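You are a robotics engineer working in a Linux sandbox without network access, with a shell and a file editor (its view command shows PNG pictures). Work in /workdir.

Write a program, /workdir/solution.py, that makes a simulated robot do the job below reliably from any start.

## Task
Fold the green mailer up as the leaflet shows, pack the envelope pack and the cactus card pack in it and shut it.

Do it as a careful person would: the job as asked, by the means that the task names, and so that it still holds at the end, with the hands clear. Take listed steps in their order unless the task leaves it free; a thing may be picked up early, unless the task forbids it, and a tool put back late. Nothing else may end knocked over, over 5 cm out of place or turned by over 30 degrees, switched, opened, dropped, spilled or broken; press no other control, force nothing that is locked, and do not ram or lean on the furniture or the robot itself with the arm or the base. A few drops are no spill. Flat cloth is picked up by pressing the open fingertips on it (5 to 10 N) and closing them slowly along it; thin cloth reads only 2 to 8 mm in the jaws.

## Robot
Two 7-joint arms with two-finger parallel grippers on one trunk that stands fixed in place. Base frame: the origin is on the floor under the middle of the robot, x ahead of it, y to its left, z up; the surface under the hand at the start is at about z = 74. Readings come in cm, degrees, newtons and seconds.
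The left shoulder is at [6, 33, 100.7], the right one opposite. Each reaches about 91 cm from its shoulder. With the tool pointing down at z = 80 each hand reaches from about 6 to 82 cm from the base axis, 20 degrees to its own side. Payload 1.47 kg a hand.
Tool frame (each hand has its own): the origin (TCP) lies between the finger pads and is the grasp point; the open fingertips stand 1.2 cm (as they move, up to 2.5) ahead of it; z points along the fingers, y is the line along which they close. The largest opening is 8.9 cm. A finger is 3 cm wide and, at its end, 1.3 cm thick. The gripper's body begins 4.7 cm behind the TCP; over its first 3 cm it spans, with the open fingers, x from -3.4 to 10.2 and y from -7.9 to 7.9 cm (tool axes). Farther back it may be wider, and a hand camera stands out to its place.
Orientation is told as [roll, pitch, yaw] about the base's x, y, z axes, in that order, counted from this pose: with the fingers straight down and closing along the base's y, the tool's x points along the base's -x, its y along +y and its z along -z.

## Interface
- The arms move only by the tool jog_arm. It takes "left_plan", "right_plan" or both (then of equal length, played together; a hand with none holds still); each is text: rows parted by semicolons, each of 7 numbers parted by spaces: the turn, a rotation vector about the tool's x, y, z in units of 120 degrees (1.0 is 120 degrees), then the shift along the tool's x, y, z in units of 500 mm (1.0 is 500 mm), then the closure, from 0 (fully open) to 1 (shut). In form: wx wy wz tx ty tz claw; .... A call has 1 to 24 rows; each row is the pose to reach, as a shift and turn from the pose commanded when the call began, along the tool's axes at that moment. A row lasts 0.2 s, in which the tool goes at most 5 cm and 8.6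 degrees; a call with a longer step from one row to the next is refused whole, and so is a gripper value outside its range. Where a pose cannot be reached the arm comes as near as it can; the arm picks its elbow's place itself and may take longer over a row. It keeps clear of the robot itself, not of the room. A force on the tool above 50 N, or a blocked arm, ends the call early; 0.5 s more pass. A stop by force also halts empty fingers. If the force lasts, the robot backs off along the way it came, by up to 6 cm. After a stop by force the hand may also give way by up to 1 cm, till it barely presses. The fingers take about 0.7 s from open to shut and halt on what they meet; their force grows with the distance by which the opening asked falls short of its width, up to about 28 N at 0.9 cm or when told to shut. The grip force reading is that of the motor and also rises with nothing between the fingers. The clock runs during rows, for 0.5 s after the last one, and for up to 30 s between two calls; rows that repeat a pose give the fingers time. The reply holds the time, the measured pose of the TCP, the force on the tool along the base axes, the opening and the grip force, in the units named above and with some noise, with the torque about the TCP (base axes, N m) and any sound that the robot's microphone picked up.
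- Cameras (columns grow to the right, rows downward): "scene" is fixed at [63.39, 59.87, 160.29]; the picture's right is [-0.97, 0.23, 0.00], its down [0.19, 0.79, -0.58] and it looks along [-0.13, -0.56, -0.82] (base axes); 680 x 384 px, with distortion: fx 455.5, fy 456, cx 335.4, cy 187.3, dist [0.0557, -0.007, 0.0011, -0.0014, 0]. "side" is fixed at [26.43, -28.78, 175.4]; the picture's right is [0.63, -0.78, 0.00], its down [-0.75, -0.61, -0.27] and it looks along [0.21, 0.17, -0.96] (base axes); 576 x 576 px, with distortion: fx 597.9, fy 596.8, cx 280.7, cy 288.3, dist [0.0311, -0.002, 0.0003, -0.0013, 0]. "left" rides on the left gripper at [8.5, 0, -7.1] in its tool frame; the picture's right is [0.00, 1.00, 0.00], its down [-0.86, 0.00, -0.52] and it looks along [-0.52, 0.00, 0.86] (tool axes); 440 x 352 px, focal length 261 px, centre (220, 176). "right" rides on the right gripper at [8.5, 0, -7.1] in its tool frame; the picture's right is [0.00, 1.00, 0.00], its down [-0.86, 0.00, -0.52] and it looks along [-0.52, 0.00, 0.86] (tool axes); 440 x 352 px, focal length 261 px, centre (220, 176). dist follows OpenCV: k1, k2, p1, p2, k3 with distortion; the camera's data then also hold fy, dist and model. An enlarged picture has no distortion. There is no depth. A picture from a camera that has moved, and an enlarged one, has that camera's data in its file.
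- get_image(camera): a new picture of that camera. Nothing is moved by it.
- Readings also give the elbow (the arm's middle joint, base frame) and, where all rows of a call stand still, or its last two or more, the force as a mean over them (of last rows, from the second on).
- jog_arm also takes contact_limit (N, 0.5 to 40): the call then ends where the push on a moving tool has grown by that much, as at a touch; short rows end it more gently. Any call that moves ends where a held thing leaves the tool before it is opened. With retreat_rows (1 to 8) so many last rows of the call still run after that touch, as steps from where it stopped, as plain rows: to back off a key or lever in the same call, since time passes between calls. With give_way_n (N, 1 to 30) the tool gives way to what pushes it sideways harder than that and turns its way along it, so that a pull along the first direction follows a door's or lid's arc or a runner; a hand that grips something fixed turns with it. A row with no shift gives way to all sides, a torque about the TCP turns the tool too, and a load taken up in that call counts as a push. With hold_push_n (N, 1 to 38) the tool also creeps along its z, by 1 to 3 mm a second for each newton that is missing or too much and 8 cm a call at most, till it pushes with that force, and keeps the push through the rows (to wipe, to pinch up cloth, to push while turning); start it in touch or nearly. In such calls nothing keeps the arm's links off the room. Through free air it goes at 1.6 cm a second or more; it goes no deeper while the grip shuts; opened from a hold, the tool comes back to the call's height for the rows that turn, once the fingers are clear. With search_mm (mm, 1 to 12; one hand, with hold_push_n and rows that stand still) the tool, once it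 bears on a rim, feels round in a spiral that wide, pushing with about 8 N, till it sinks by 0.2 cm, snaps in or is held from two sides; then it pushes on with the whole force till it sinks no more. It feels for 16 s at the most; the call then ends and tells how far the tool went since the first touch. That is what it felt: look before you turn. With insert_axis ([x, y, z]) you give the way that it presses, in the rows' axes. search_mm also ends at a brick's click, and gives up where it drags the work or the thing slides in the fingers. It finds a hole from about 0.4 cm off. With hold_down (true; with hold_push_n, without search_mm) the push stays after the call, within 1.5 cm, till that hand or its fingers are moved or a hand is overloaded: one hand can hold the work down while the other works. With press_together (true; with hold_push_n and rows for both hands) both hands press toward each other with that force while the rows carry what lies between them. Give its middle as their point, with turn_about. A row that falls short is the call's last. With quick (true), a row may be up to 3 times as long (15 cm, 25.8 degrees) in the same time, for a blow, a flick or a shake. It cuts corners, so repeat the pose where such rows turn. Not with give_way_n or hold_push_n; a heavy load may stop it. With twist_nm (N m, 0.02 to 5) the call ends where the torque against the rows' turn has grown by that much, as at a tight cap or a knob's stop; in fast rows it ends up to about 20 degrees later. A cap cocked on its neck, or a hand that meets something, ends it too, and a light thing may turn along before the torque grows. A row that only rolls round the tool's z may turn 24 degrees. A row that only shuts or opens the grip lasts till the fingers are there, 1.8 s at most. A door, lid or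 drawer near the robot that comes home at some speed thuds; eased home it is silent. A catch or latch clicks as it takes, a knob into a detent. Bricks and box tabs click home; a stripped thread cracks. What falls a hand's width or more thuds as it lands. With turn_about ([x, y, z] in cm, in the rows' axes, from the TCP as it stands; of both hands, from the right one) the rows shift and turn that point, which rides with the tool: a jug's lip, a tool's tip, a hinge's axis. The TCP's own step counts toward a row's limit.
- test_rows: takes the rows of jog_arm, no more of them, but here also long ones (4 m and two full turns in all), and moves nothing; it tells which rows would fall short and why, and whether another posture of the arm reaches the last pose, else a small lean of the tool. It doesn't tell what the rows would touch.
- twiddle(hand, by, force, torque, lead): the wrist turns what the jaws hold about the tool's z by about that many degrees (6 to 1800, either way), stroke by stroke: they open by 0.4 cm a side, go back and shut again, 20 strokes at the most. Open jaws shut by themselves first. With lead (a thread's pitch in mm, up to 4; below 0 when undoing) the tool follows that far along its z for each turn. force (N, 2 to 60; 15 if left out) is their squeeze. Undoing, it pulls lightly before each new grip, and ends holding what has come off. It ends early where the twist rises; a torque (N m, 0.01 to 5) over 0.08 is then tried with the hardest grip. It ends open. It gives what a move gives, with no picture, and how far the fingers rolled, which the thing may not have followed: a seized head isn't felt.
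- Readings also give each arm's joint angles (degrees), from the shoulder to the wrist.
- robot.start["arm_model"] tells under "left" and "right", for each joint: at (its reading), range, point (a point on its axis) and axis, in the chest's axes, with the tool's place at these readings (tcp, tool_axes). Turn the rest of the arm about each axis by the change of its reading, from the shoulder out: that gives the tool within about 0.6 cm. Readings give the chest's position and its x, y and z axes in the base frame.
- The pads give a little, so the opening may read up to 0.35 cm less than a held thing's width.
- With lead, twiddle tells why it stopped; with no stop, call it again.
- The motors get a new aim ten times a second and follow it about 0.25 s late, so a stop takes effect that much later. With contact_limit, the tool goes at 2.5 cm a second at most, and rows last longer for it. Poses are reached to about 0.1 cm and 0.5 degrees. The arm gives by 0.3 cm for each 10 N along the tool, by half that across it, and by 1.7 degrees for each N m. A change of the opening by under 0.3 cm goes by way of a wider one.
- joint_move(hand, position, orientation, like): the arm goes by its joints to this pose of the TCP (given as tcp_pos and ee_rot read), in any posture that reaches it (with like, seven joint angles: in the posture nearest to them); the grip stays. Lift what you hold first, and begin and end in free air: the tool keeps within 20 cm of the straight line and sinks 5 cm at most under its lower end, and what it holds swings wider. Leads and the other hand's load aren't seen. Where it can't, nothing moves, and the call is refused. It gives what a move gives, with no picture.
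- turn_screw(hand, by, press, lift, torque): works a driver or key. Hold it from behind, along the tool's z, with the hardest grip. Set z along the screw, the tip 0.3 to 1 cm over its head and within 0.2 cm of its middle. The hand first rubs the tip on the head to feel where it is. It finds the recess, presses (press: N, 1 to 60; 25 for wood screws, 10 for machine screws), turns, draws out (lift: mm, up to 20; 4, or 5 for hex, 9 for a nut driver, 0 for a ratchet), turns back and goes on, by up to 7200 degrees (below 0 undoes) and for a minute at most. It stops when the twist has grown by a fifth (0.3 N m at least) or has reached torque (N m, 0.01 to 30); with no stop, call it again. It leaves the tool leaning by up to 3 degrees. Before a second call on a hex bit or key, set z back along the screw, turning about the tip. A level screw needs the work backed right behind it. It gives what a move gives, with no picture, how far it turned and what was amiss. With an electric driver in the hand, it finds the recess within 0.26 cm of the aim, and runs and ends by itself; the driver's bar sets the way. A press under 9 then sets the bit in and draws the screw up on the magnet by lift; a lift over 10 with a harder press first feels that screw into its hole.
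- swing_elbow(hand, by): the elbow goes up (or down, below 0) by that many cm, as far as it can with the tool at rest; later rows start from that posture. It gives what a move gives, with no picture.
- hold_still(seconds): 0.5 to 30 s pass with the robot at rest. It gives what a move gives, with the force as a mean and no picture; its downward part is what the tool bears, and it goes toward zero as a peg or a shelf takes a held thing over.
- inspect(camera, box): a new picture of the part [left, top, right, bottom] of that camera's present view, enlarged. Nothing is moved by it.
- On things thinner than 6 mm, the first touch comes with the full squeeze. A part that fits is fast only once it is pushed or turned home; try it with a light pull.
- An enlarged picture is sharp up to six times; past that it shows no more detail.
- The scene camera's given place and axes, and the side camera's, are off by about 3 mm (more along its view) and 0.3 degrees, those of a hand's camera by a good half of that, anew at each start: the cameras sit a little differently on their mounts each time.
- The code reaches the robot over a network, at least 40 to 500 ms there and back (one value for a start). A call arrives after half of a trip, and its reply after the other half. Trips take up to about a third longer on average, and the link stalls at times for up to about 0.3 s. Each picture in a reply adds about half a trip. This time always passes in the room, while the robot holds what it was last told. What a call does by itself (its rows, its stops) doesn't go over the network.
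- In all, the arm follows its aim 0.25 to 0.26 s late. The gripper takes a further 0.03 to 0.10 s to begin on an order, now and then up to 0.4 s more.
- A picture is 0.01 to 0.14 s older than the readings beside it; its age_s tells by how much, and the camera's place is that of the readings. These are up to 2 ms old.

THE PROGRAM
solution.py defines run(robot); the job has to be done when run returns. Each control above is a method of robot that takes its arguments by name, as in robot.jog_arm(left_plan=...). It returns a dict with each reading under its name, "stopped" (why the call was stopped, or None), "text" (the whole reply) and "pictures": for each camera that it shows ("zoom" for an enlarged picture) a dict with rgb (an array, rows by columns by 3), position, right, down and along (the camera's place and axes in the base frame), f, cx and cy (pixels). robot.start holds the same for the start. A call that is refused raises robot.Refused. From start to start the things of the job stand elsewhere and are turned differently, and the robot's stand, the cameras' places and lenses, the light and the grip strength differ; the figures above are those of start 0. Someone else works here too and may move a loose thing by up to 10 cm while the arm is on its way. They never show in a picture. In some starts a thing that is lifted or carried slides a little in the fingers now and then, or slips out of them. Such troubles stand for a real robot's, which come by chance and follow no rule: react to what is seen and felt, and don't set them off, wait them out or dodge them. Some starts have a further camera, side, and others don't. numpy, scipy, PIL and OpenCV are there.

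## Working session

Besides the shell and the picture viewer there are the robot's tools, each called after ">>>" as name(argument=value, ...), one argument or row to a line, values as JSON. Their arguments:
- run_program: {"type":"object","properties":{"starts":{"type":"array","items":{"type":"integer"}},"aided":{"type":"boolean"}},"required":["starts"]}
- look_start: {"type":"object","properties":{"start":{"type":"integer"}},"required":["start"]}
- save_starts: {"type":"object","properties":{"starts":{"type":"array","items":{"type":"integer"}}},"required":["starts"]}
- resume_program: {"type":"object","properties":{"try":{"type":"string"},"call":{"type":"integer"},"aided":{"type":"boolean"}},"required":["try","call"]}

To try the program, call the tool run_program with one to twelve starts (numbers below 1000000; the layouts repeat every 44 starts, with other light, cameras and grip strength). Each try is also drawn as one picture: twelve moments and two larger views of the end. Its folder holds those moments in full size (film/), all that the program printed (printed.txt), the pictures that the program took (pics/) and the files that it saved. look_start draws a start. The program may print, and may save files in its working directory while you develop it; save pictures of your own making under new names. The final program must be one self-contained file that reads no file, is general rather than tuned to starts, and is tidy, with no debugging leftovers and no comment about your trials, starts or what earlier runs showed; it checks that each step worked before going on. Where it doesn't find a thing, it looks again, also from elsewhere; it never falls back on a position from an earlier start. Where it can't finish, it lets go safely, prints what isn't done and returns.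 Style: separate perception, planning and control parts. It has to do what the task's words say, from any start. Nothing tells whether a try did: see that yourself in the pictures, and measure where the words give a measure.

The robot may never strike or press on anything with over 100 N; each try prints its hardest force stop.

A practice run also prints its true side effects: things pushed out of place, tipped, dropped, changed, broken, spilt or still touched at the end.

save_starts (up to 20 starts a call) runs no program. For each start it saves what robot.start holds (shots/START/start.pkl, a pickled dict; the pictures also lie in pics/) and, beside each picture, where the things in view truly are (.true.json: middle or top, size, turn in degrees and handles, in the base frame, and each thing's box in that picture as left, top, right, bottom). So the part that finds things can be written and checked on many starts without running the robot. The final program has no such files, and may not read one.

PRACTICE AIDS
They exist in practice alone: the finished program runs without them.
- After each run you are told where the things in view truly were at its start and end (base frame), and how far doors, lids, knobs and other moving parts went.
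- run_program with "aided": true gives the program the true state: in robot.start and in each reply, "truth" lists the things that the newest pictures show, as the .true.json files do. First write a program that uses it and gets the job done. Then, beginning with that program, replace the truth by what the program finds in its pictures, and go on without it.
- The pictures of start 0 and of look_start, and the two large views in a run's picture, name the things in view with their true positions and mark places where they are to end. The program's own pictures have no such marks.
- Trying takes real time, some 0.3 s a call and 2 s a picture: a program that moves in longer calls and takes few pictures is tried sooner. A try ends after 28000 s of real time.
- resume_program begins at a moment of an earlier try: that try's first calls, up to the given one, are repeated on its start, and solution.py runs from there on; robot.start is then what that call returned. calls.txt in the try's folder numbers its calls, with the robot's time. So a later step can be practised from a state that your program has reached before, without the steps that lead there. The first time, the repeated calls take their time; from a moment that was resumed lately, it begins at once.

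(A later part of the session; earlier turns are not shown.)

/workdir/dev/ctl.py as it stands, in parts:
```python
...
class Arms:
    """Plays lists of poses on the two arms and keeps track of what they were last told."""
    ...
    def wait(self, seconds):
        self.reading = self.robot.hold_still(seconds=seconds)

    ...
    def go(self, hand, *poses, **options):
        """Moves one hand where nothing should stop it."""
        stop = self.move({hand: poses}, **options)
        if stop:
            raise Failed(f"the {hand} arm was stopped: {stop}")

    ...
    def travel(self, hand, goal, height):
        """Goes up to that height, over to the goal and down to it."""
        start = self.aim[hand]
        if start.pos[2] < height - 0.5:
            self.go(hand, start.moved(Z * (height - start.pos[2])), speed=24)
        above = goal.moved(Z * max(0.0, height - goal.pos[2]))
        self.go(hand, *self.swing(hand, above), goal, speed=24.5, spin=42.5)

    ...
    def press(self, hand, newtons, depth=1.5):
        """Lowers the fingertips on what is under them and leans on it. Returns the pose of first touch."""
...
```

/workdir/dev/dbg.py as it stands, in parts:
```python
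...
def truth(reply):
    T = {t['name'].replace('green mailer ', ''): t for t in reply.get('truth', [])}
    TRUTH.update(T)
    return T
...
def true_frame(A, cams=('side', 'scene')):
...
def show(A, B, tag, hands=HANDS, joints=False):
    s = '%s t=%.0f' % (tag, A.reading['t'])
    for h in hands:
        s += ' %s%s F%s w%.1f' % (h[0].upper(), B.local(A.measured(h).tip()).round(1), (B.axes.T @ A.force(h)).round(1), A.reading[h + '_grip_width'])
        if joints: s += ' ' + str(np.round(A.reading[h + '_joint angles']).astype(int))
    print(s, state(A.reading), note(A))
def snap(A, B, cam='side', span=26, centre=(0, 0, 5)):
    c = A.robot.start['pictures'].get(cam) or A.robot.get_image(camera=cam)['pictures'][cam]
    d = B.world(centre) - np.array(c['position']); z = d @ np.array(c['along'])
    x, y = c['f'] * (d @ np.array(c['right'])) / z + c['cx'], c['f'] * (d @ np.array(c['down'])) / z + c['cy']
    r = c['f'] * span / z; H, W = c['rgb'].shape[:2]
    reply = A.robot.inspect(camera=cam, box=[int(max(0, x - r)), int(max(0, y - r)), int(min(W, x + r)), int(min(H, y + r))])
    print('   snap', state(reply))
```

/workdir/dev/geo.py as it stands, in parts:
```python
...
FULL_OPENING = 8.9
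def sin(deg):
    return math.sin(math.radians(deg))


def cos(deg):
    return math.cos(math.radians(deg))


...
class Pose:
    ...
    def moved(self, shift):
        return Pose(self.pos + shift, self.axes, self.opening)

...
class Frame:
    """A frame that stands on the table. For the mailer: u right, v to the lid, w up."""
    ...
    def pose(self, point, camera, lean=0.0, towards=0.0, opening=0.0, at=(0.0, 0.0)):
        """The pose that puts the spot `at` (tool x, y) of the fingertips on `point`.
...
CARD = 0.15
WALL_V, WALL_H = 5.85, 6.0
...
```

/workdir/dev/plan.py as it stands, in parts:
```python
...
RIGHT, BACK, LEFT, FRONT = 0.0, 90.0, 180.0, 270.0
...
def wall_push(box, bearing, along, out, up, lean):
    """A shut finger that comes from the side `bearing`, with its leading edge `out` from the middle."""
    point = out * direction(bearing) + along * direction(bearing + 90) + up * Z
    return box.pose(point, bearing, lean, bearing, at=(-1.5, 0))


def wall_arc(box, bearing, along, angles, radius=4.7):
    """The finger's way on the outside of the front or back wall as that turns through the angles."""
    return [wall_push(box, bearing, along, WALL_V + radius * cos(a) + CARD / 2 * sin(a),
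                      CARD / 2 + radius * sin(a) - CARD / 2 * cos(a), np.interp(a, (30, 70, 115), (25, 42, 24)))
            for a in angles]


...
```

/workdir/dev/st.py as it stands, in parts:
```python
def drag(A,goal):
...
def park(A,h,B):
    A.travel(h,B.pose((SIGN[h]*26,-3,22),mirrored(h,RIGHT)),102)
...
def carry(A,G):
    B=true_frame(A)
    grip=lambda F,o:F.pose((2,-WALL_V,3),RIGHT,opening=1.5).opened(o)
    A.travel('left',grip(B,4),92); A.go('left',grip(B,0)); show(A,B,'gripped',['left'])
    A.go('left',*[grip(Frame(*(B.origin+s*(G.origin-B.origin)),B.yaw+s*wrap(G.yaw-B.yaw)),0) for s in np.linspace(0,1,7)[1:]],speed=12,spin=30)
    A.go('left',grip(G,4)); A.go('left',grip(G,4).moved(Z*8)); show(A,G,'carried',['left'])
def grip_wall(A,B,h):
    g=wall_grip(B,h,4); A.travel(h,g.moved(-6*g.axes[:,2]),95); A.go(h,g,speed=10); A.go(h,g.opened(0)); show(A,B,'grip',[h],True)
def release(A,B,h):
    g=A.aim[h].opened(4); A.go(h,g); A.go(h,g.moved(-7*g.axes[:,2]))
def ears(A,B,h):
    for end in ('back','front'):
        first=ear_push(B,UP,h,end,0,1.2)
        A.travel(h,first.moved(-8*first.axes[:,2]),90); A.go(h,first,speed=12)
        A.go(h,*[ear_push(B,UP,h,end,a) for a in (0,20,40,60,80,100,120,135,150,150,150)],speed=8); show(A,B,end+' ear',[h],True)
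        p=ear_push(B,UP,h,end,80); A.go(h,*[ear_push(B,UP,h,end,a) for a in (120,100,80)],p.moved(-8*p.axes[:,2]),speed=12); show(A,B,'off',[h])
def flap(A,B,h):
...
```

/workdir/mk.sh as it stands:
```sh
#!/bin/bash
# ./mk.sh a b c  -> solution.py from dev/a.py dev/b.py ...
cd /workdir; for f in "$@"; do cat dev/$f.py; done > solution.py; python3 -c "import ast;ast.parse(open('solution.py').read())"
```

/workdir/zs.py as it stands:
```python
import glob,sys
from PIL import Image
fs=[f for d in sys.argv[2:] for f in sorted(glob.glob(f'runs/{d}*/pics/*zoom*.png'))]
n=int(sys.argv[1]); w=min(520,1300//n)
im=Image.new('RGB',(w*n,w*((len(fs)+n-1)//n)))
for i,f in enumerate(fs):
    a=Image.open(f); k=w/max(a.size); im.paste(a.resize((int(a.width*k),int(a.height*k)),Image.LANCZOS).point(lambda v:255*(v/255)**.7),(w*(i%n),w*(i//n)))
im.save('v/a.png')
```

>>> run_program(
  starts=[10,16,18,5],
  aided=true,
)

```text
start 10: the program crashed; ended at 204 s after 106 calls; force stops 0; side effects: none; picture: runs/025_start10/film.png
truly, at the start (base frame, cm): green mailer middle [43.7, 13.9, 74.1], turned -79.0 degrees; envelope pack middle [49.0, -15.3, 74.8], turned -35.0 degrees; green mailer inside top [44.1, 14.0, 74.2], turned -79.0 degrees; cactus card pack middle [37.1, -19.8, 74.9], turned -63.0 degrees; mailer leaflet middle [73.9, -19.0, 87.3], turned -90.0 degrees; green mailer front wall middle [35.1, 12.1, 74.1], turned to 0.0 degrees (shut 90.0, open 0.0); green mailer right inner wall middle [47.4, -4.3, 74.1], turned to 0.0 degrees (shut 90.0, open 0.0); green mailer left front ear middle [32.9, 23.4, 74.1], turned to -0.0 degrees (shut 90.0, open 0.0); green mailer right front ear middle [37.5, 0.9, 74.1], turned to -0.0 degrees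 (shut 90.0, open 0.0); green mailer left outer wall middle [41.3, 25.7, 74.1], turned to -0.0 degrees (shut 90.0, open 0.0); green mailer right outer wall middle [46.1, 2.0, 74.1], turned to -0.0 degrees (shut 90.0, open 0.0); green mailer right wall top middle [46.8, -1.1, 74.1], turned to 0.0 degrees (shut 90.0, open 0.0); green mailer back wall middle [52.4, 15.6, 74.1], turned to -0.0 degrees (shut 90.0, open 0.0); green mailer left wall top middle [40.6, 28.9, 74.1], turned to 0.0 degrees (shut 90.0, open 0.0); green mailer left back ear middle [49.9, 26.8, 74.1], turned to 0.0 degrees (shut 90.0, open 0.0); green mailer left inner wall middle [40.0, 32.0, 74.1], turned to 0.0 degrees (shut 90.0, open 0.0)
truly, at the end (base frame, cm): green mailer middle [40.6, 15.5, 74.1], turned -4.0 degrees; envelope pack middle [49.0, -15.3, 74.8], turned -35.0 degrees; green mailer inside top [40.6, 15.9, 74.2], turned -4.0 degrees; cactus card pack middle [37.1, -19.8, 74.9], turned -63.0 degrees; green mailer front wall middle [39.9, 6.9, 75.1], turned to 20.2 degrees (shut 90.0, open 0.0); green mailer right front ear middle [51.3, 6.2, 75.1], turned to 0.0 degrees (shut 90.0, open 0.0); green mailer right outer wall middle [52.6, 14.6, 74.1], turned to 0.0 degrees (shut 90.0, open 0.0); green mailer right wall top middle [55.8, 14.4, 74.1], turned to 0.3 degrees (shut 90.0, open 0.0); green mailer back wall middle [41.0, 22.1, 77.0], turned to 75.8 degrees (shut 90.0, open 0.0); green mailer right back ear middle [52.4, 21.3, 76.8], turned to -1.1 degrees (shut 90.0, open 0.0); green mailer right inner wall middle [59.0, 14.2, 74.1], turned to 0.0 degrees (shut 90.0, open 0.0); green mailer right lid wing middle [51.7, 23.5, 85.6], turned to 0.3 degrees (shut 90.0,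 open 0.0); green mailer lid middle [41.2, 24.3, 85.5], turned to -0.4 degrees (shut 90.0, open 0.0); green mailer left front ear middle [28.5, 7.9, 75.1], turned to 0.1 degrees (shut 90.0, open 0.0); green mailer left outer wall middle [28.5, 16.4, 74.1], turned to 0.0 degrees (shut 90.0, open 0.0); green mailer left lid wing middle [30.7, 25.1, 85.6], turned to 0.3 degrees (shut 90.0, open 0.0)
truly, parts that move: green mailer front wall turns from 90 (shut) to 0 (open) degrees: 0 at the start, 0 to 0 on the way, 0 at the end; green mailer right inner wall turns from 90 (shut) to 0 (open) degrees: 0 at the start, 0 to 0 on the way, 0 at the end; green mailer left front ear turns from 90 (shut) to 0 (open) degrees: -0 at the start, -0 to -0 on the way, -0 at the end; green mailer right front ear turns from 90 (shut) to 0 (open) degrees: -0 at the start, -0 to -0 on the way, -0 at the end; green mailer left outer wall turns from 90 (shut) to 0 (open) degrees: -0 at the start, -0 to -0 on the way, -0 at the end; green mailer right outer wall turns from 90 (shut) to 0 (open) degrees: -0 at the start, -0 to -0 on the way, 0 at the end; green mailer right wall top turns from 90 (shut) to 0 (open) degrees: 0 at the start, 0 to 0 on the way, -0 at the end; green mailer back wall turns from 90 (shut) to 0 (open) degrees: -0 at the start, -0 to -0 on the way, -0 at the end
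1.9 14.   3.6] F[ 0.   0.1 -0.4] w0.0 [40.3, 14.5, 74.1] 0.0 0 fw=15 bw=78 lbe=-1 tf=-17 
   snap [40.2, 14.5, 74.1] 0.0 0 fw=15 tf=-17 bw=78 lbe=-1
hold t=146 L[9.9 1.2 0.4] F[-5.2  1.8 15.6] w9.0 [ 73  36 -50 124  36  40 -91] [40.3, 14.5, 74.1] 0.0 0 rbe=-1 bw=78 fw=15 lbe=-1 
under t=149 R[ -6.  -12.    0.8] F[-2.3 -3.4  1. ] w0.0 [40.5, 15.2, 74.1] -3.0 0 rbe=-1 fw=14 bw=76 
arc60 t=150 R[-6.2 -9.5  3.2] F[ 0.  -0.5  0.5] w0.0 [40.7, 15.6, 74.1] -4.0 0 rbe=-1 fw=20 bw=76 
arc120 t=152 R[-5.9 -5.   3.7] F[-0.3 -0.2  0. ] w0.0 [40.7, 15.6, 74.1] -4.0 0 rbe=-1 fw=20 bw=76 lbe=-1 
arc141 t=153 R[-6.  -3.6  2.5] F[ 0.2 -0.1 -0.4] w0.0 [40.7, 15.6, 74.1] -4.0 0 rbe=-1 fw=20 bw=76 lbe=-1 
held t=174 L[10.   1.5  0.3] F[ 1.1  2.1 11. ] w9.0 R[-6.  -3.7  2.5] F[-0.  0.  0.] w0.0 [40.7, 15.5, 74.1] -4.0 0 rbe=-1 fw=20 bw=76 lbe=-1 
back t=176 R[ -6.  -14.2   4. ] F[ 0.4 -0.6 -0.1] w0.0 [40.7, 15.5, 74.1] -4.0 0 rbe=-1 fw=20 bw=76 
   snap [40.6, 15.5, 74.1] -4.0 0 rbe=-1 bw=76 tf=-17 fw=20 lbe=-1
gripped t=186 L[ 2.1 -5.7  3.1] F[0.2 0.2 1.1] w0.0 [40.6, 15.5, 74.1] -4.0 0 fw=20 bw=76 rbe=-1 lbe=-1 
carried t=192 L[ 1.9 -5.8 11.2] F[-0.5 -0.7  1. ] w4.0 [40.6, 15.5, 74.1] -4.0 0 fw=20 bw=76 lbe=-1 tf=-17 
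grip t=203 R[ 4.5 -5.8  3.1] F[-0.1 -0.2  0. ] w0.0 [-120  -53  148   73   41   85   26] [40.6, 15.5, 74.1] -4.0 0 fw=20 bw=76 rbe=-1 lbe=-1 
Traceback (most recent call last):
  File "solution.py", line 614, in run
    (jam if TRUTH['green mailer']['centre'][2]>74.15 else chain)(A)
    ~~~~~~~~~~~~~~~~~~~~~~~~~~~~~~~~~~~~~~~~~~~~~~~~~~~~~~~~~~~~^^^
  File "solution.py", line 609, in chain
    grip_wall(A,B,'right'); B=true_frame(A); ears(A,B,'left'); release(A,B,'right'); park(A,'right',B)
                                             ~~~~^^^^^^^^^^^^
  File "solution.py", line 509, in ears
    A.travel(h,first.moved(-8*first.axes[:,2]),90); A.go(h,first,speed=12)
    ~~~~~~~~^^^^^^^^^^^^^^^^^^^^^^^^^^^^^^^^^^^^^^
  File "solution.py", line 291, in travel
    self.go(hand, *self.swing(hand, above), goal, speed=24.5, spin=42.5)
    ~~~~~~~^^^^^^^^^^^^^^^^^^^^^^^^^^^^^^^^^^^^^^^^^^^^^^^^^^^^^^^^^^^^^
  File "solution.py", line 225, in go
    raise Failed(f"the {hand} arm was stopped: {stop}")
<run_path>.Failed: the left arm was stopped: out of reach

start 16: the program ran to its end; ended at 164 s after 50 calls; force stops 1, the hardest at 50 N; side effects: mailer is still touched; picture: runs/025_start16/film.png
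truly, at the start (base frame, cm): green mailer middle [52.5, 29.4, 74.2], turned -122.0 degrees; envelope pack middle [53.9, -5.7, 74.8], turned 61.0 degrees; green mailer inside top [52.8, 29.2, 74.3], turned -122.0 degrees; cactus card pack middle [47.0, -18.1, 74.9], turned -33.0 degrees; green mailer right inner wall middle [42.7, 13.7, 74.1], turned to 0.0 degrees (shut 90.0, open 0.0); green mailer right front ear middle [39.1, 24.3, 74.1], turned to 0.9 degrees (shut 90.0, open 0.0); green mailer right outer wall middle [46.1, 19.2, 74.1], turned to 0.9 degrees (shut 90.0, open 0.0); green mailer right wall top middle [44.4, 16.4, 74.1], turned to 0.0 degrees (shut 90.0, open 0.0); green mailer right back ear middle [53.8, 15.1, 74.1], turned to 0.8 degrees (shut 90.0, open 0.0); green mailer front wall middle [45.0, 34.1, 74.2], turned to 0.1 degrees (shut 90.0, open 0.0); green mailer right lid wing middle [62.0, 11.1, 74.2], turned to 0.2 degrees (shut 90.0, open 0.0); mailer leaflet middle [77.4, -8.0, 87.3], turned -99.0 degrees; green mailer back wall middle [60.0, 24.8, 74.2], turned to 0.0 degrees (shut 90.0, open 0.0); green mailer left front ear middle [51.1, 43.7, 74.4], turned to -0.0 degrees (shut 90.0, open 0.0); green mailer left outer wall middle [58.9, 39.7, 74.3], turned to -1.4 degrees (shut 90.0, open 0.0); green mailer lid middle [67.4, 20.2, 74.3], turned to 0.6 degrees (shut 90.0, open 0.0)
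truly, at the end (base frame, cm): green mailer middle [47.3, 28.4, 74.1], turned -112.0 degrees; envelope pack middle [53.9, -5.7, 74.8], turned 61.0 degrees; green mailer inside top [47.7, 28.3, 74.2], turned -112.0 degrees; cactus card pack middle [47.0, -18.1, 74.9], turned -33.0 degrees; green mailer right lid wing middle [59.9, 12.0, 74.3], turned to 0.8 degrees (shut 90.0, open 0.0); green mailer right outer wall middle [42.8, 17.2, 74.1], turned to 0.6 degrees (shut 90.0, open 0.0); green mailer front wall middle [39.2, 31.7, 74.1], turned to 0.4 degrees (shut 90.0, open 0.0); green mailer back wall middle [55.6, 25.1, 74.2], turned to 0.6 degrees (shut 90.0, open 0.0); green mailer tuck flap middle [71.5, 18.7, 74.4], turned to -0.6 degrees (shut 90.0, open 0.0); green mailer lid middle [63.7, 21.8, 74.3], turned to 0.2 degrees (shut 90.0, open 0.0); green mailer right wall top middle [41.6, 14.2, 74.1], turned to 0.0 degrees (shut 90.0, open 0.0); green mailer right back ear middle [51.1, 14.6, 74.2], turned to 1.2 degrees (shut 90.0, open 0.0); green mailer right front ear middle [35.0, 21.1, 74.2], turned to 1.3 degrees (shut 90.0, open 0.0); green mailer right inner wall middle [40.4, 11.2, 74.2], turned to 0.0 degrees (shut 90.0, open 0.0); green mailer left outer wall middle [51.9, 39.6, 74.2], turned to -0.3 degrees (shut 90.0, open 0.0); green mailer left back ear middle [59.7, 35.8, 74.2], turned to 0.4 degrees (shut 90.0, open 0.0)
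truly, parts that move: green mailer right inner wall turns from 90 (shut) to 0 (open) degrees: 0 at the start, 0 to 0 on the way, 0 at the end; green mailer right front ear turns from 90 (shut) to 0 (open) degrees: 0.9 at the start, 0.9 to 0.9 on the way, 0.9 at the end; green mailer right outer wall turns from 90 (shut) to 0 (open) degrees: 0.9 at the start, 0.9 to 0.9 on the way, 0.9 at the end; green mailer right wall top turns from 90 (shut) to 0 (open) degrees: 0 at the start, 0 to 0 on the way, 0 at the end; green mailer right back ear turns from 90 (shut) to 0 (open) degrees: 0.8 at the start, 0.8 to 0.8 on the way, 0.8 at the end; green mailer front wall turns from 90 (shut) to 0 (open) degrees: 0.1 at the start, 0.1 to 0.1 on the way, 0.1 at the end; green mailer right lid wing turns from 90 (shut) to 0 (open) degrees: 0.2 at the start, 0.2 to 0.2 on the way, 0.2 at the end; green mailer back wall turns from 90 (shut) to 0 (open) degrees: 0 at the start, 0 to 0 on the way, 0 at the end
[65.19 14.63 74.  ] -1.2539197243165745
pull -30.081385896983537
None
ready t=38 L[-20.7  10.    0. ] F[-11.5   1.9  34.5] w0.0 [ 74  20 -58 143  35  31  44] R[-1.4 -0.8  1.8] F[ 0.1 -0.1 -0.1] w0.0 [ 23  52  20  99   6 -13 -16] [44.6, 29.0, 74.1] -116.0 0 rbe=1 
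   snap [44.6, 29.0, 74.1] -116.0 0 rbe=1
1.0 t=43 L[-19.7   9.8   0.2] F[ 1.6 -1.8 34.6] w0.0 R[ 0.3 -1.3  2. ] F[-15.8   4.8   6.2] w0.0 [45.6, 28.7, 74.1] -115.0 0 rbe=1 
2.6 t=61 L[-19.5   9.5   0. ] F[ 6.2 -2.8 35.3] w0.0 R[ 1.6 -2.   2.2] F[-20.4   4.9   9. ] w0.0 [46.1, 28.5, 74.1] -114.0 0 rbe=1 
4.1 t=96 L[-19.5   9.7   0.1] F[ 7.5 -2.5 34.5] w0.0 R[ 3.1 -2.8  2.3] F[-20.4   3.8  10.4] w0.0 [46.5, 28.4, 74.1] -113.0 0 rbe=1 
5.7 t=132 L[-19.4   9.8   0.1] F[ 8.6 -2.3 35.3] w0.0 R[ 4.5 -3.7  2.4] F[-20.    3.9  10.7] w0.0 [46.8, 28.3, 74.1] -112.0 0 rbe=1 
7.1 t=162 L[-19.3   9.8   0.2] F[0.5 0.5 5.1] w0.0 R[ 5.3 -3.8  2.5] F[-4.5 -0.4  3.1] w0.0 [47.4, 28.4, 74.2] -112.0 1 rbe=1 rfe=1 
FREE
end 7.1 t=162 L[-19.3   9.8   0.2] F[0.5 0.5 5.1] w0.0 R[ 5.3 -3.8  2.5] F[-4.5 -0.4  3.1] w0.0 [47.4, 28.4, 74.2] -112.0 1 rbe=1 rfe=1 
   snap [47.3, 28.4, 74.1] -112.0 0 rbe=1 rfe=1

start 18: the program ran to its end; ended at 64 s after 32 calls; force stops 1, the hardest at 56 N; side effects: mailer is still touched; picture: runs/025_start18/film.png
truly, at the start (base frame, cm): green mailer middle [46.6, 29.8, 74.2], turned -110.0 degrees; envelope pack middle [51.1, -17.1, 74.8], turned -24.0 degrees; green mailer inside top [47.0, 29.7, 74.3], turned -110.0 degrees; cactus card pack middle [47.8, -4.7, 74.9], turned -96.0 degrees; green mailer left front ear middle [42.5, 43.5, 74.4], turned to -0.0 degrees (shut 90.0, open 0.0); green mailer left outer wall middle [50.8, 41.1, 74.3], turned to -0.9 degrees (shut 90.0, open 0.0); green mailer left wall top middle [52.0, 44.2, 74.3], turned to -0.0 degrees (shut 90.0, open 0.0); green mailer left inner wall middle [53.1, 47.2, 74.3], turned to -0.0 degrees (shut 90.0, open 0.0); green mailer front wall middle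 [38.4, 32.9, 74.2], turned to 0.1 degrees (shut 90.0, open 0.0); green mailer left back ear middle [58.8, 37.5, 74.4], turned to -0.0 degrees (shut 90.0, open 0.0); green mailer back wall middle [54.9, 26.7, 74.2], turned to 0.1 degrees (shut 90.0, open 0.0); green mailer right front ear middle [34.5, 22.1, 74.1], turned to 0.9 degrees (shut 90.0, open 0.0); green mailer right outer wall middle [42.4, 18.5, 74.1], turned to 0.8 degrees (shut 90.0, open 0.0); green mailer left lid wing middle [66.9, 33.5, 74.4], turned to -0.0 degrees (shut 90.0, open 0.0); mailer leaflet middle [77.6, -6.7, 87.3], turned -91.0 degrees; green mailer right inner wall middle [40.2, 12.4, 74.1], turned to 0.0 degrees (shut 90.0, open 0.0)
truly, at the end (base frame, cm): green mailer middle [44.9, 28.3, 74.2], turned -108.0 degrees; envelope pack middle [51.1, -17.1, 74.8], turned -24.0 degrees; green mailer inside top [45.3, 28.2, 74.3], turned -108.0 degrees; cactus card pack middle [47.8, -4.7, 74.9], turned -96.0 degrees; green mailer right lid wing middle [58.6, 12.8, 74.2], turned to -0.6 degrees (shut 90.0, open 0.0); green mailer front wall middle [36.5, 31.0, 74.2], turned to 0.4 degrees (shut 90.0, open 0.0); green mailer right front ear middle [33.1, 20.1, 74.1], turned to 0.9 degrees (shut 90.0, open 0.0); green mailer right outer wall middle [41.2, 16.8, 74.1], turned to 0.7 degrees (shut 90.0, open 0.0); green mailer lid middle [61.7, 22.9, 74.3], turned to 0.6 degrees (shut 90.0, open 0.0); green mailer right back ear middle [49.7, 14.7, 74.1], turned to 1.1 degrees (shut 90.0, open 0.0); green mailer tuck flap middle [69.7, 20.3, 74.4], turned to 0.2 degrees (shut 90.0, open 0.0); green mailer right wall top middle [40.2, 13.7, 74.1], turned to 0.1 degrees (shut 90.0, open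 0.0); green mailer back wall middle [53.4, 25.6, 74.2], turned to 0.3 degrees (shut 90.0, open 0.0); green mailer right inner wall middle [39.2, 10.7, 74.2], turned to 0.2 degrees (shut 90.0, open 0.0); green mailer left front ear middle [40.2, 41.8, 74.3], turned to -0.1 degrees (shut 90.0, open 0.0); green mailer left outer wall middle [48.6, 39.8, 74.2], turned to -0.6 degrees (shut 90.0, open 0.0)
truly, parts that move: green mailer left front ear turns from 90 (shut) to 0 (open) degrees: -0 at the start, -0 to -0 on the way, -0 at the end; green mailer left outer wall turns from 90 (shut) to 0 (open) degrees: -0.9 at the start, -0.9 to -0.9 on the way, -0.9 at the end; green mailer left wall top turns from 90 (shut) to 0 (open) degrees: -0 at the start, -0 to -0 on the way, -0 at the end; green mailer left inner wall turns from 90 (shut) to 0 (open) degrees: -0 at the start, -0 to -0 on the way, -0 at the end; green mailer front wall turns from 90 (shut) to 0 (open) degrees: 0.1 at the start, 0.1 to 0.1 on the way, 0.1 at the end; green mailer left back ear turns from 90 (shut) to 0 (open) degrees: -0 at the start, -0 to -0 on the way, -0 at the end; green mailer back wall turns from 90 (shut) to 0 (open) degrees: 0.1 at the start, 0.1 to 0.1 on the way, 0.1 at the end; green mailer right front ear turns from 90 (shut) to 0 (open) degrees: 0.9 at the start, 0.9 to 0.9 on the way, 0.9 at the end
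[61.54 15.26 74.  ] 4.547571748907018
pull -31.797667503278742
None
ready t=39 L[-21.9  11.9   0.1] F[-12.3   3.7  34.6] w0.0 [-15   1  28 156  -2  23  77] R[-1.5 -0.1  1.5] F[-0.  -0.1  0.1] w0.0 [ 18  52  28 104  12 -14 -30] [37.8, 29.1, 74.1] -105.0 0  
   snap [37.8, 29.1, 74.1] -105.0 0 
1.0 t=44 L[-21.8  12.    0.2] F[-0.7  0.2  3.4] w0.0 R[ 1.8 -1.8  1.6] F[-2.4  0.8  3.2] w0.0 [41.3, 28.8, 74.2] -106.0 1 rfe=1 rbe=1 low=-1 
4.0 t=62 L[-21.8  12.    0.2] F[-0.9 -0.2  3.2] w0.0 R[ 4.5 -3.5  1.5] F[-1.2 -0.2  1.2] w0.0 [44.9, 28.3, 74.2] -108.0 1 rfe=1 tf=1 rbe=1 low=-1 
FREE
end 4.0 t=62 L[-21.8  12.    0.2] F[-0.9 -0.2  3.2] w0.0 R[ 4.5 -3.5  1.5] F[-1.2 -0.2  1.2] w0.0 [44.9, 28.3, 74.2] -108.0 1 rfe=1 tf=1 rbe=1 low=-1 
   snap [44.9, 28.3, 74.2] -108.0 0 rbe=1

start 5: the program ran to its end; ended at 64 s after 33 calls; force stops 1, the hardest at 50 N; side effects: mailer is still touched; picture: runs/025_start5/film.png
truly, at the start (base frame, cm): green mailer middle [58.9, 26.1, 74.2], turned -134.0 degrees; envelope pack middle [62.0, -6.3, 74.8], turned -111.0 degrees; green mailer inside top [59.2, 25.8, 74.3], turned -134.0 degrees; cactus card pack middle [48.4, -17.4, 74.9], turned -145.0 degrees; green mailer front wall middle [52.5, 32.1, 74.2], turned to 0.0 degrees (shut 90.0, open 0.0); green mailer left front ear middle [60.5, 40.3, 74.2], turned to -0.0 degrees (shut 90.0, open 0.0); green mailer left outer wall middle [67.2, 34.8, 74.3], turned to -0.0 degrees (shut 90.0, open 0.0); green mailer right front ear middle [44.7, 23.8, 74.1], turned to 0.3 degrees (shut 90.0, open 0.0); green mailer left wall top middle [69.5, 37.2, 74.3], turned to -0.0 degrees (shut 90.0, open 0.0); green mailer left inner wall middle [71.7,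 39.5, 74.3], turned to -0.0 degrees (shut 90.0, open 0.0); green mailer right outer wall middle [50.6, 17.3, 74.1], turned to 0.2 degrees (shut 90.0, open 0.0); green mailer back wall middle [65.3, 20.0, 74.2], turned to 0.2 degrees (shut 90.0, open 0.0); green mailer left back ear middle [73.1, 28.4, 74.3], turned to -0.0 degrees (shut 90.0, open 0.0); green mailer right wall top middle [48.3, 15.0, 74.1], turned to 0.0 degrees (shut 90.0, open 0.0); green mailer right back ear middle [57.3, 11.8, 74.2], turned to -0.0 degrees (shut 90.0, open 0.0); green mailer right inner wall middle [46.2, 12.7, 74.1], turned to 0.0 degrees (shut 90.0, open 0.0)
truly, at the end (base frame, cm): green mailer middle [55.2, 24.7, 74.2], turned -133.0 degrees; envelope pack middle [62.0, -6.3, 74.8], turned -111.0 degrees; green mailer inside top [55.5, 24.4, 74.3], turned -133.0 degrees; cactus card pack middle [48.4, -17.4, 74.9], turned -145.0 degrees; green mailer lid middle [68.1, 12.7, 74.3], turned to -0.4 degrees (shut 90.0, open 0.0); green mailer right outer wall middle [47.0, 15.8, 74.1], turned to 0.4 degrees (shut 90.0, open 0.0); green mailer tuck flap middle [74.3, 6.9, 74.3], turned to -1.1 degrees (shut 90.0, open 0.0); green mailer front wall middle [48.8, 30.7, 74.2], turned to 0.1 degrees (shut 90.0, open 0.0); green mailer right front ear middle [41.1, 22.2, 74.1], turned to 0.5 degrees (shut 90.0, open 0.0); green mailer right wall top middle [44.8, 13.4, 74.1], turned to 0.0 degrees (shut 90.0, open 0.0); green mailer back wall middle [61.7, 18.6, 74.2], turned to 0.8 degrees (shut 90.0, open 0.0); green mailer right lid wing middle [61.1, 4.9, 74.2], turned to 0.0 degrees (shut 90.0, open 0.0); green mailer left lid wing middle [75.4, 20.2, 74.5], turned to 3.9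 degrees (shut 90.0, open 0.0); green mailer right back ear middle [53.8, 10.4, 74.1], turned to 0.5 degrees (shut 90.0, open 0.0); green mailer right inner wall middle [42.6, 11.1, 74.1], turned to 0.0 degrees (shut 90.0, open 0.0); green mailer left back ear middle [69.4, 27.1, 74.3], turned to -0.0 degrees (shut 90.0, open 0.0)
truly, parts that move: green mailer front wall turns from 90 (shut) to 0 (open) degrees: 0 at the start, 0 to 0 on the way, 0 at the end; green mailer left front ear turns from 90 (shut) to 0 (open) degrees: -0 at the start, -0 to -0 on the way, -0 at the end; green mailer left outer wall turns from 90 (shut) to 0 (open) degrees: -0 at the start, -0 to -0 on the way, -0 at the end; green mailer right front ear turns from 90 (shut) to 0 (open) degrees: 0.3 at the start, 0.3 to 0.3 on the way, 0.3 at the end; green mailer left wall top turns from 90 (shut) to 0 (open) degrees: -0 at the start, -0 to -0 on the way, -0 at the end; green mailer left inner wall turns from 90 (shut) to 0 (open) degrees: -0 at the start, -0 to -0 on the way, -0 at the end; green mailer right outer wall turns from 90 (shut) to 0 (open) degrees: 0.2 at the start, 0.2 to 0.6 on the way, 0.6 at the end; green mailer back wall turns from 90 (shut) to 0 (open) degrees: 0.2 at the start, 0.2 to 0.2 on the way, 0.2 at the end
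[69.69 16.57 74.  ] 4.0
pull -28.772738134714885
None
ready t=40 L[-19.8   7.    0.2] F[-12.    2.3  34.4] w0.0 [-105  -34  120  130   48   41   45] R[-1.4 -2.6  1.7] F[-0.1  0.   0. ] w0.0 [ 16  59  27  86  11  -2 -33] [49.8, 25.7, 74.1] -130.0 0 tf=-1 lid=-1 bw=2 llw=3 
   snap [49.8, 25.7, 74.1] -130.0 0 tf=-1 lid=-1 bw=2 llw=3
1.0 t=45 L[-19.5   6.8   0.2] F[ 1.3 -0.9  2.6] w0.0 R[ 1.6 -4.2  1.9] F[-3.6  2.3  3.3] w0.0 [52.0, 25.1, 74.1] -131.0 0 lid=-1 bw=1 llw=7 
4.0 t=63 L[-19.5   6.8   0.2] F[ 1.  -0.6  2.2] w0.0 R[ 4.3 -5.7  1.9] F[-3.2  2.1  3.9] w0.0 [55.2, 24.7, 74.1] -133.0 0 lid=-1 llw=7 bw=1 
FREE
end 4.0 t=63 L[-19.5   6.8   0.2] F[ 1.  -0.6  2.2] w0.0 R[ 4.3 -5.7  1.9] F[-3.2  2.1  3.9] w0.0 [55.2, 24.7, 74.1] -133.0 0 lid=-1 llw=7 bw=1 
   snap [55.2, 24.7, 74.2] -133.0 0 tf=-1 llw=4
```

```bash
cd /workdir; python3 zs.py 4 025_start16 025_start10; grep -n -i "stop" runs/025_start18/calls.txt | cut -c1-300 | head; tail -n 22 runs/025_start18/calls.txt | cut -c1-160 | head -12; head -c 3300 runs/025_start10/printed.txt | cut -c1-150
```

```text
11 23.1 s jog_arm
12 23.2 s get_image
13 24.1 s jog_arm
14 27.1 s jog_arm
15 29.9 s jog_arm
16 31.4 s jog_arm
17 33.2 s jog_arm
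18 34.6 s jog_arm
19 35.8 s jog_arm
20 38.8 s jog_arm
21 39.0 s inspect
22 40.3 s jog_arm
drag [43.7 13.9 74. ] -78.46537934635528
None
drag [41.7 17.3 74. ] -39.0
None
drag [39.1 17.3 74. ] -8.049061701674503
None
drag [39.8 15.2 74. ] 1.1457628381751022
hold t=73 R[-1.9 -6.7  0.9] F[-3.4 -3.3 12.4] w6.2 [39.9, 15.3, 74.1] 1.0 0  
lid t=77 L[-1.8 24.4  7.5] F[-0.8  0.6  0.2] w0.0 [39.9, 15.2, 75.1] 1.0 10 tf=2 fw=10 lid=6 bw=7 
lid t=78 L[-1.9 21.1  8.8] F[1.3 2.9 1.4] w0.0 [39.9, 15.3, 74.6] 1.0 5 tf=1 fw=5 lid=16 bw=16 
tip t=80 L[-2.  15.2 17. ] F[-0.1  1.   0.6] w0.0 [39.9, 15.0, 76.1] 1.0 20 fw=20 tf=1 lid=14 bw=28 
tip t=81 L[-1.9 10.3 21.8] F[0.2 0.7 0. ] w0.0 [39.9, 14.3, 77.3] 1.0 34 fw=34 tf=1 lid=13 bw=29 
tip t=82 L[-1.9  4.4 24.8] F[0.2 0.5 0. ] w0.0 [40.0, 13.4, 78.4] 1.0 47 fw=48 tf=1 lid=12 bw=30 
down t=85 L[-1.9 20.1  6.9] F[ 0.3 -0.3  0.8] w0.0 [39.9, 15.2, 75.3] 1.0 12 fw=12 tf=1 lid=3 bw=12 
free t=87 R[-2.1 -2.7  2. ] F[-0.4  0.5  0.2] w6.0 [39.9, 15.2, 75.3] 1.0 12 tf=1 lid=3 fw=15 bw=12 
hold t=94 R[-2.  -2.7  0.9] F[-1.8 -1.5 11.3] w6.1 [40.0, 15.1, 74.1] 1.0 0 tf=1 fw=15 lid=9 bw=26 
up t=95 L[-2.  16.9 10.8] F[-0.9  0.4 -0.2] w0.0 [40.0, 15.1, 74.1] 1.0 0 tf=1 fw=15 lid=12 bw=42 
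up t=97 L[-1.9 12.1 13.8] F[0.9 0.6 0.3] w0.0 [40.0, 15.1, 74.1] 1.0 0 tf=1 fw=15 lid=12 bw=62 
up t=99 L[-1.8  4.  14.8] F[-0.2  0.1 -0.3] w0.0 [40.0, 15.1, 74.1] 1.0 0 tf=1 lid=10 fw=15 bw=94 
down t=101 L[-1.8 17.9  9.8] F[-0.5  1.  -0.5] w0.0 [40.0, 15.1, 74.1] 1.0 0 tf=1 fw=15 lid=4 bw=42 
in t=102 L[-1.5 14.9  6.7] F[ 2.1 11.1  8. ] w0.0 [40.0, 15.0, 74.1] 1.0 0 lid=11 fw=15 tf=-2 bw=37 
in t=103 L[-1.8 11.7  3.9] F[0.1 0.6 0.6] w0.0 [40.1, 14.8, 74.1] 1.0 0 lid=24 fw=15 bw=41 tf=-17 
arc90 t=105 L[-1.9  7.1  3.7] F[ 0.3  1.5 -0.4] w0.0 [40.2, 14.5, 74.1] 0.0 0 bw=82 fw=15 lid=23 
arc120 t=106 L[-1.9  4.8  3.4] F[1.4 2.8 0.9] w0.0 [40.2, 14.5, 74.1] 0.0 0 bw=114 fw=15 lid=18 tf=-17 
arc141 t=108 L[-1.9  3.6  2.2] F[-0.2  1.9  4.4] w0.0 [40.2, 14.5, 74.1] 0.0 0 bw=138 fw=15 lid=-19 tf=-17 
back t=130 L[-1.9 14.   3.6] F[ 0.   0.1 -0.4] w0.0 [40.3, 14.5, 74.1] 0.0 0 fw=15 bw=78 lbe=-1 tf=-17 
   snap [40.2, 14.5, 74.1] 0.0 0 fw=15 tf=-17 bw=78 lbe=-1
hold t=146 L[9.9 1.2 0.4] F[-5.2  1.8 15.6] w9.0 [ 73  36 -50 124  36  40 -91] [40.3, 14.5, 74.1] 0.0 0 rbe=-1 bw=78 fw=15 lbe=-1 
under t=149 R[ -6.  -12.    0.8] F[-2.3 -3.4  1. ] w0.0 [40.5, 15.2, 74.1] -3.0 0 rbe=-1 fw=14 bw=76 
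arc60 t=150 R[-6.2 -9.5  3.2] F[ 0.  -0.5  0.5] w0.0 [40.7, 15.6, 74.1] -4.0 0 rbe=-1 fw=20 bw=76 
arc120 t=152 R[-5.9 -5.   3.7] F[-0.3 -0.2  0. ] w0.0 [40.7, 15.6, 74.1] -4.0 0 rbe=-1 fw=20 bw=76 lbe=-1 
arc141 t=153 R[-6.  -3.6  2.5] F[ 0.2 -0.1 -0.4] w0.0 [40.7, 15.6, 74.1] -4.0 0 rbe=-1 fw=20 bw=76 lbe=-1 
held t=174 L[10.   1.5  0.3] F[ 1.1  2.1 11. ] w9.0 R[-6.  -3.7  2.5] F[-0.  0.  0.] w0.0 [40.7, 15.5, 74.1] -4.0 0 rbe=-1 fw=20 bw=76 lbe=-1 
back t=176 R[ -6.  -14.2   4. ] F[ 0.4 -0.6 -0.1] w0.0 [40.7, 15.5, 74.1] -4.0 0 rbe=-1 fw=20 bw=76 
   snap [40.6, 15.5, 74.1] -4.0 0 rbe=-1 bw=76 tf=-17 fw=20 lbe=-1
gripped t=186 L[ 2.1 -5.7  3.1] F[0.2 0.2 1.1] w0.0 [40.6, 15.5, 74.1] -4.0 0 fw=20 bw=76 rbe=-1 lbe=-1 
carried t=192 L[ 1.9 -5.8 11.2] F[-0.5 -0.7  1. ] w4.0 [40.6, 15.5, 74.1] -4.0 0 fw=20 bw=76 lbe=-1 tf=-17 
grip t=203 R[ 4.5 -5.8  3.1] F[-0.1 -0.2  0. ] w0.0 [-120  -53  148   73   41   85   26] [40.6, 15.5, 74.1] -4.0 0 fw=20 bw=
```

View /workdir/v/a.png

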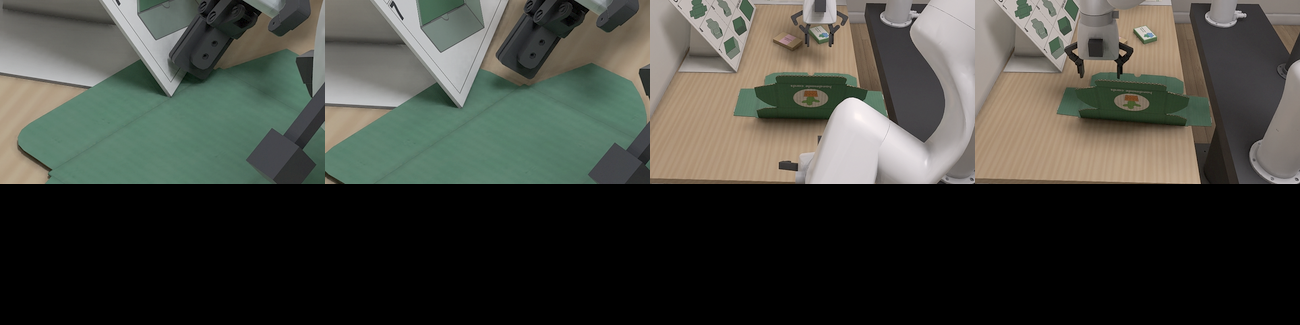

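```bash
cd /workdir; python3 zs.py 2 025_start16; grep -i -m3 "stop\|N " runs/025_start18/printed.txt | cut -c1-300; cat runs/025_start18/printed.txt | tail -8 | cut -c1-400; ls runs/025_start18
```

```text
None
ready t=39 L[-21.9  11.9   0.1] F[-12.3   3.7  34.6] w0.0 [-15   1  28 156  -2  23  77] R[-1.5 -0.1  1.5] F[-0.  -0.1  0.1] w0.0 [ 18  52  28 104  12 -14 -30] [37.8, 29.1, 74.1] -105.0 0  
   snap [37.8, 29.1, 74.1] -105.0 0 
1.0 t=44 L[-21.8  12.    0.2] F[-0.7  0.2  3.4] w0.0 R[ 1.8 -1.8  1.6] F[-2.4  0.8  3.2] w0.0 [41.3, 28.8, 74.2] -106.0 1 rfe=1 rbe=1 low=-1 
4.0 t=62 L[-21.8  12.    0.2] F[-0.9 -0.2  3.2] w0.0 R[ 4.5 -3.5  1.5] F[-1.2 -0.2  1.2] w0.0 [44.9, 28.3, 74.2] -108.0 1 rfe=1 tf=1 rbe=1 low=-1 
FREE
end 4.0 t=62 L[-21.8  12.    0.2] F[-0.9 -0.2  3.2] w0.0 R[ 4.5 -3.5  1.5] F[-1.2 -0.2  1.2] w0.0 [44.9, 28.3, 74.2] -108.0 1 rfe=1 tf=1 rbe=1 low=-1 
   snap [44.9, 28.3, 74.2] -108.0 0 rbe=1
calls.txt
film
film.png
pics
printed.txt
solution.py
```

View /workdir/v/a.png

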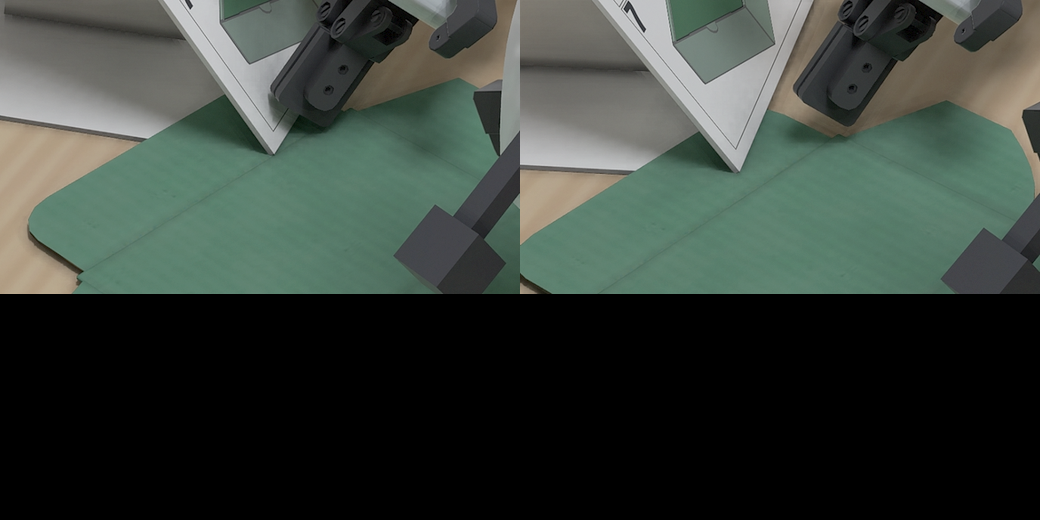

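```bash
cd /workdir
cat > dev/walls.py <<'E'
def chain_push(B,along,hinge,angle,radius,lean):
    return wall_push(B,BACK,along,hinge+radius*cos(angle),radius*sin(angle),lean)
def back_wall(A):
    B=true_frame(A); u=-2
    path=[wall_push(B,BACK,u,*s) for s in ((32,4,55),(32,-2.3,55),(26.2,-2.3,55),(26,1.5,58),(24,9,68),(20.5,10.2,72))]
    A.travel('left',path[0],92)
    hold=B.pose((2,-8.3,CARD),FRONT,32,FRONT,6.0,at=(1.5,0))
    A.travel('right',hold.moved(Z*.8),90); A.press('right',14); show(A,B,'hold',['right'])
    A.go('left',*path[1:],speed=10); show(A,B,'lid',['left'])
    tip=lambda a:chain_push(B,u,-WALL_V,a,np.interp(a,(21,70,88),(28.2,27.8,27.5)),np.interp(a,(21,45,70,88),(72,72,58,52)))
    for a in ((28,35,42,49,56,63,70),(76,82,88)):
        A.go('left',*map(tip,a),speed=14); show(A,B,'tip',['left'])
    A.go('left',*map(tip,(80,70,60,50,40,30)),wall_push(B,BACK,u,19.4,8.6,64),speed=16); show(A,B,'down',['left'])
    A.go('right',hold.moved(Z*2),hold.moved(B.axes@(0,-3,6)),speed=6); show(A,B,'free',['right'])
    B=true_frame(A)
    hold=B.pose((17,-1,CARD),RIGHT,15,RIGHT,7.0,at=(1.5,0))
    A.travel('right',hold.moved(Z*.8),84); A.press('right',15); show(A,B,'hold',['right'],True)
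    up=lambda a:chain_push(B,u,WALL_V,a,np.interp(a,(32,100),(16,16.6)),np.interp(a,(32,60,100),(64,64,50)))
    for a in ((40,50,60,70),(80,90,100)):
        A.go('left',*map(up,a),speed=10); show(A,B,'up',['left'])
    A.go('left',chain_push(B,u,WALL_V,97,10,44),*wall_arc(B,BACK,u,(95,)),speed=8); show(A,B,'slid',['left'])
    for a in ((100,110,120),(130,136,141,141,141)):
        A.go('left',*wall_arc(B,BACK,u,a),speed=6); show(A,B,'arc%d'%a[-1],['left'])
    A.wait(20); show(A,B,'held')
    A.go('left',*wall_arc(B,BACK,u,(130,110,90,75)),wall_push(B,BACK,u,13,5,42),speed=10); show(A,B,'back',['left'])
    A.go('right',A.aim['right'].moved(Z*3),A.aim['right'].moved(B.axes@(0,-14,12)))
    A.go('left',wall_push(B,BACK,u,22,10,42))
def front_wall(A):
    B=true_frame(A); u=-6
    A.travel('right',wall_push(B,FRONT,u,14,1.6,25),88)
    hold=B.pose((9.5,1.4,CARD),FRONT,6,FRONT,FULL_OPENING)
    A.travel('left',hold.moved(Z*.8),103); A.press('left',18); show(A,B,'hold',['left'],joints=True)
    A.go('right',wall_push(B,FRONT,u,10.4,1.6,25),speed=6); show(A,B,'under',['right'])
    for a in ((30,45,60),(70,80,90,100,110,120),(130,136,141,141,141)):
        A.go('right',*wall_arc(B,FRONT,u,a),speed=6); show(A,B,'arc%d'%a[-1],['right'])
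    A.wait(20); show(A,B,'held')
    A.go('right',*wall_arc(B,FRONT,u,(130,110,90,75)),wall_push(B,FRONT,u,13,5,42),speed=10); show(A,B,'back',['right'])
    A.go('left',A.aim['left'].moved(Z*12))
    A.travel('right',Frame(35,-30,74,0).pose((0,0,22),270),96)
E
cat > dev/e11.py <<'E'
def run(robot):
    A=Arms(robot); truth(robot.start)
    A.travel('right',Frame(35,-30,74,0).pose((0,0,25),270),100)
    B=drag(A,Frame(39.5,15.3,74,0))
    back_wall(A)
    front_wall(A); snap(A,B,'scene')
    carry(A,Frame(41,5,74,-90))
    B=true_frame(A); park(A,'left',B)
    grip_wall(A,B,'right'); B=true_frame(A); ears(A,B,'left'); release(A,B,'right'); park(A,'right',B)
    B=true_frame(A); grip_wall(A,B,'left'); B=true_frame(A); ears(A,B,'right'); snap(A,B,span=16)
    flap(A,B,'right')
E
cat > dev/quiet.py <<'E'

import builtins
LOG=[]
def print(*a): LOG.append(' '.join(map(str,a)))
_run=run
def run(robot):
    try: _run(robot)
    except Exception as e:
        import traceback; LOG.append(traceback.format_exc()[-700:])
    finally:
        open('log.txt','w').write('\n'.join(LOG)+'\n'); builtins.print(LOG[-1][-300:])
E
./mk.sh geo ctl plan dbg st walls e11 quiet
```

```text
(no output)
```

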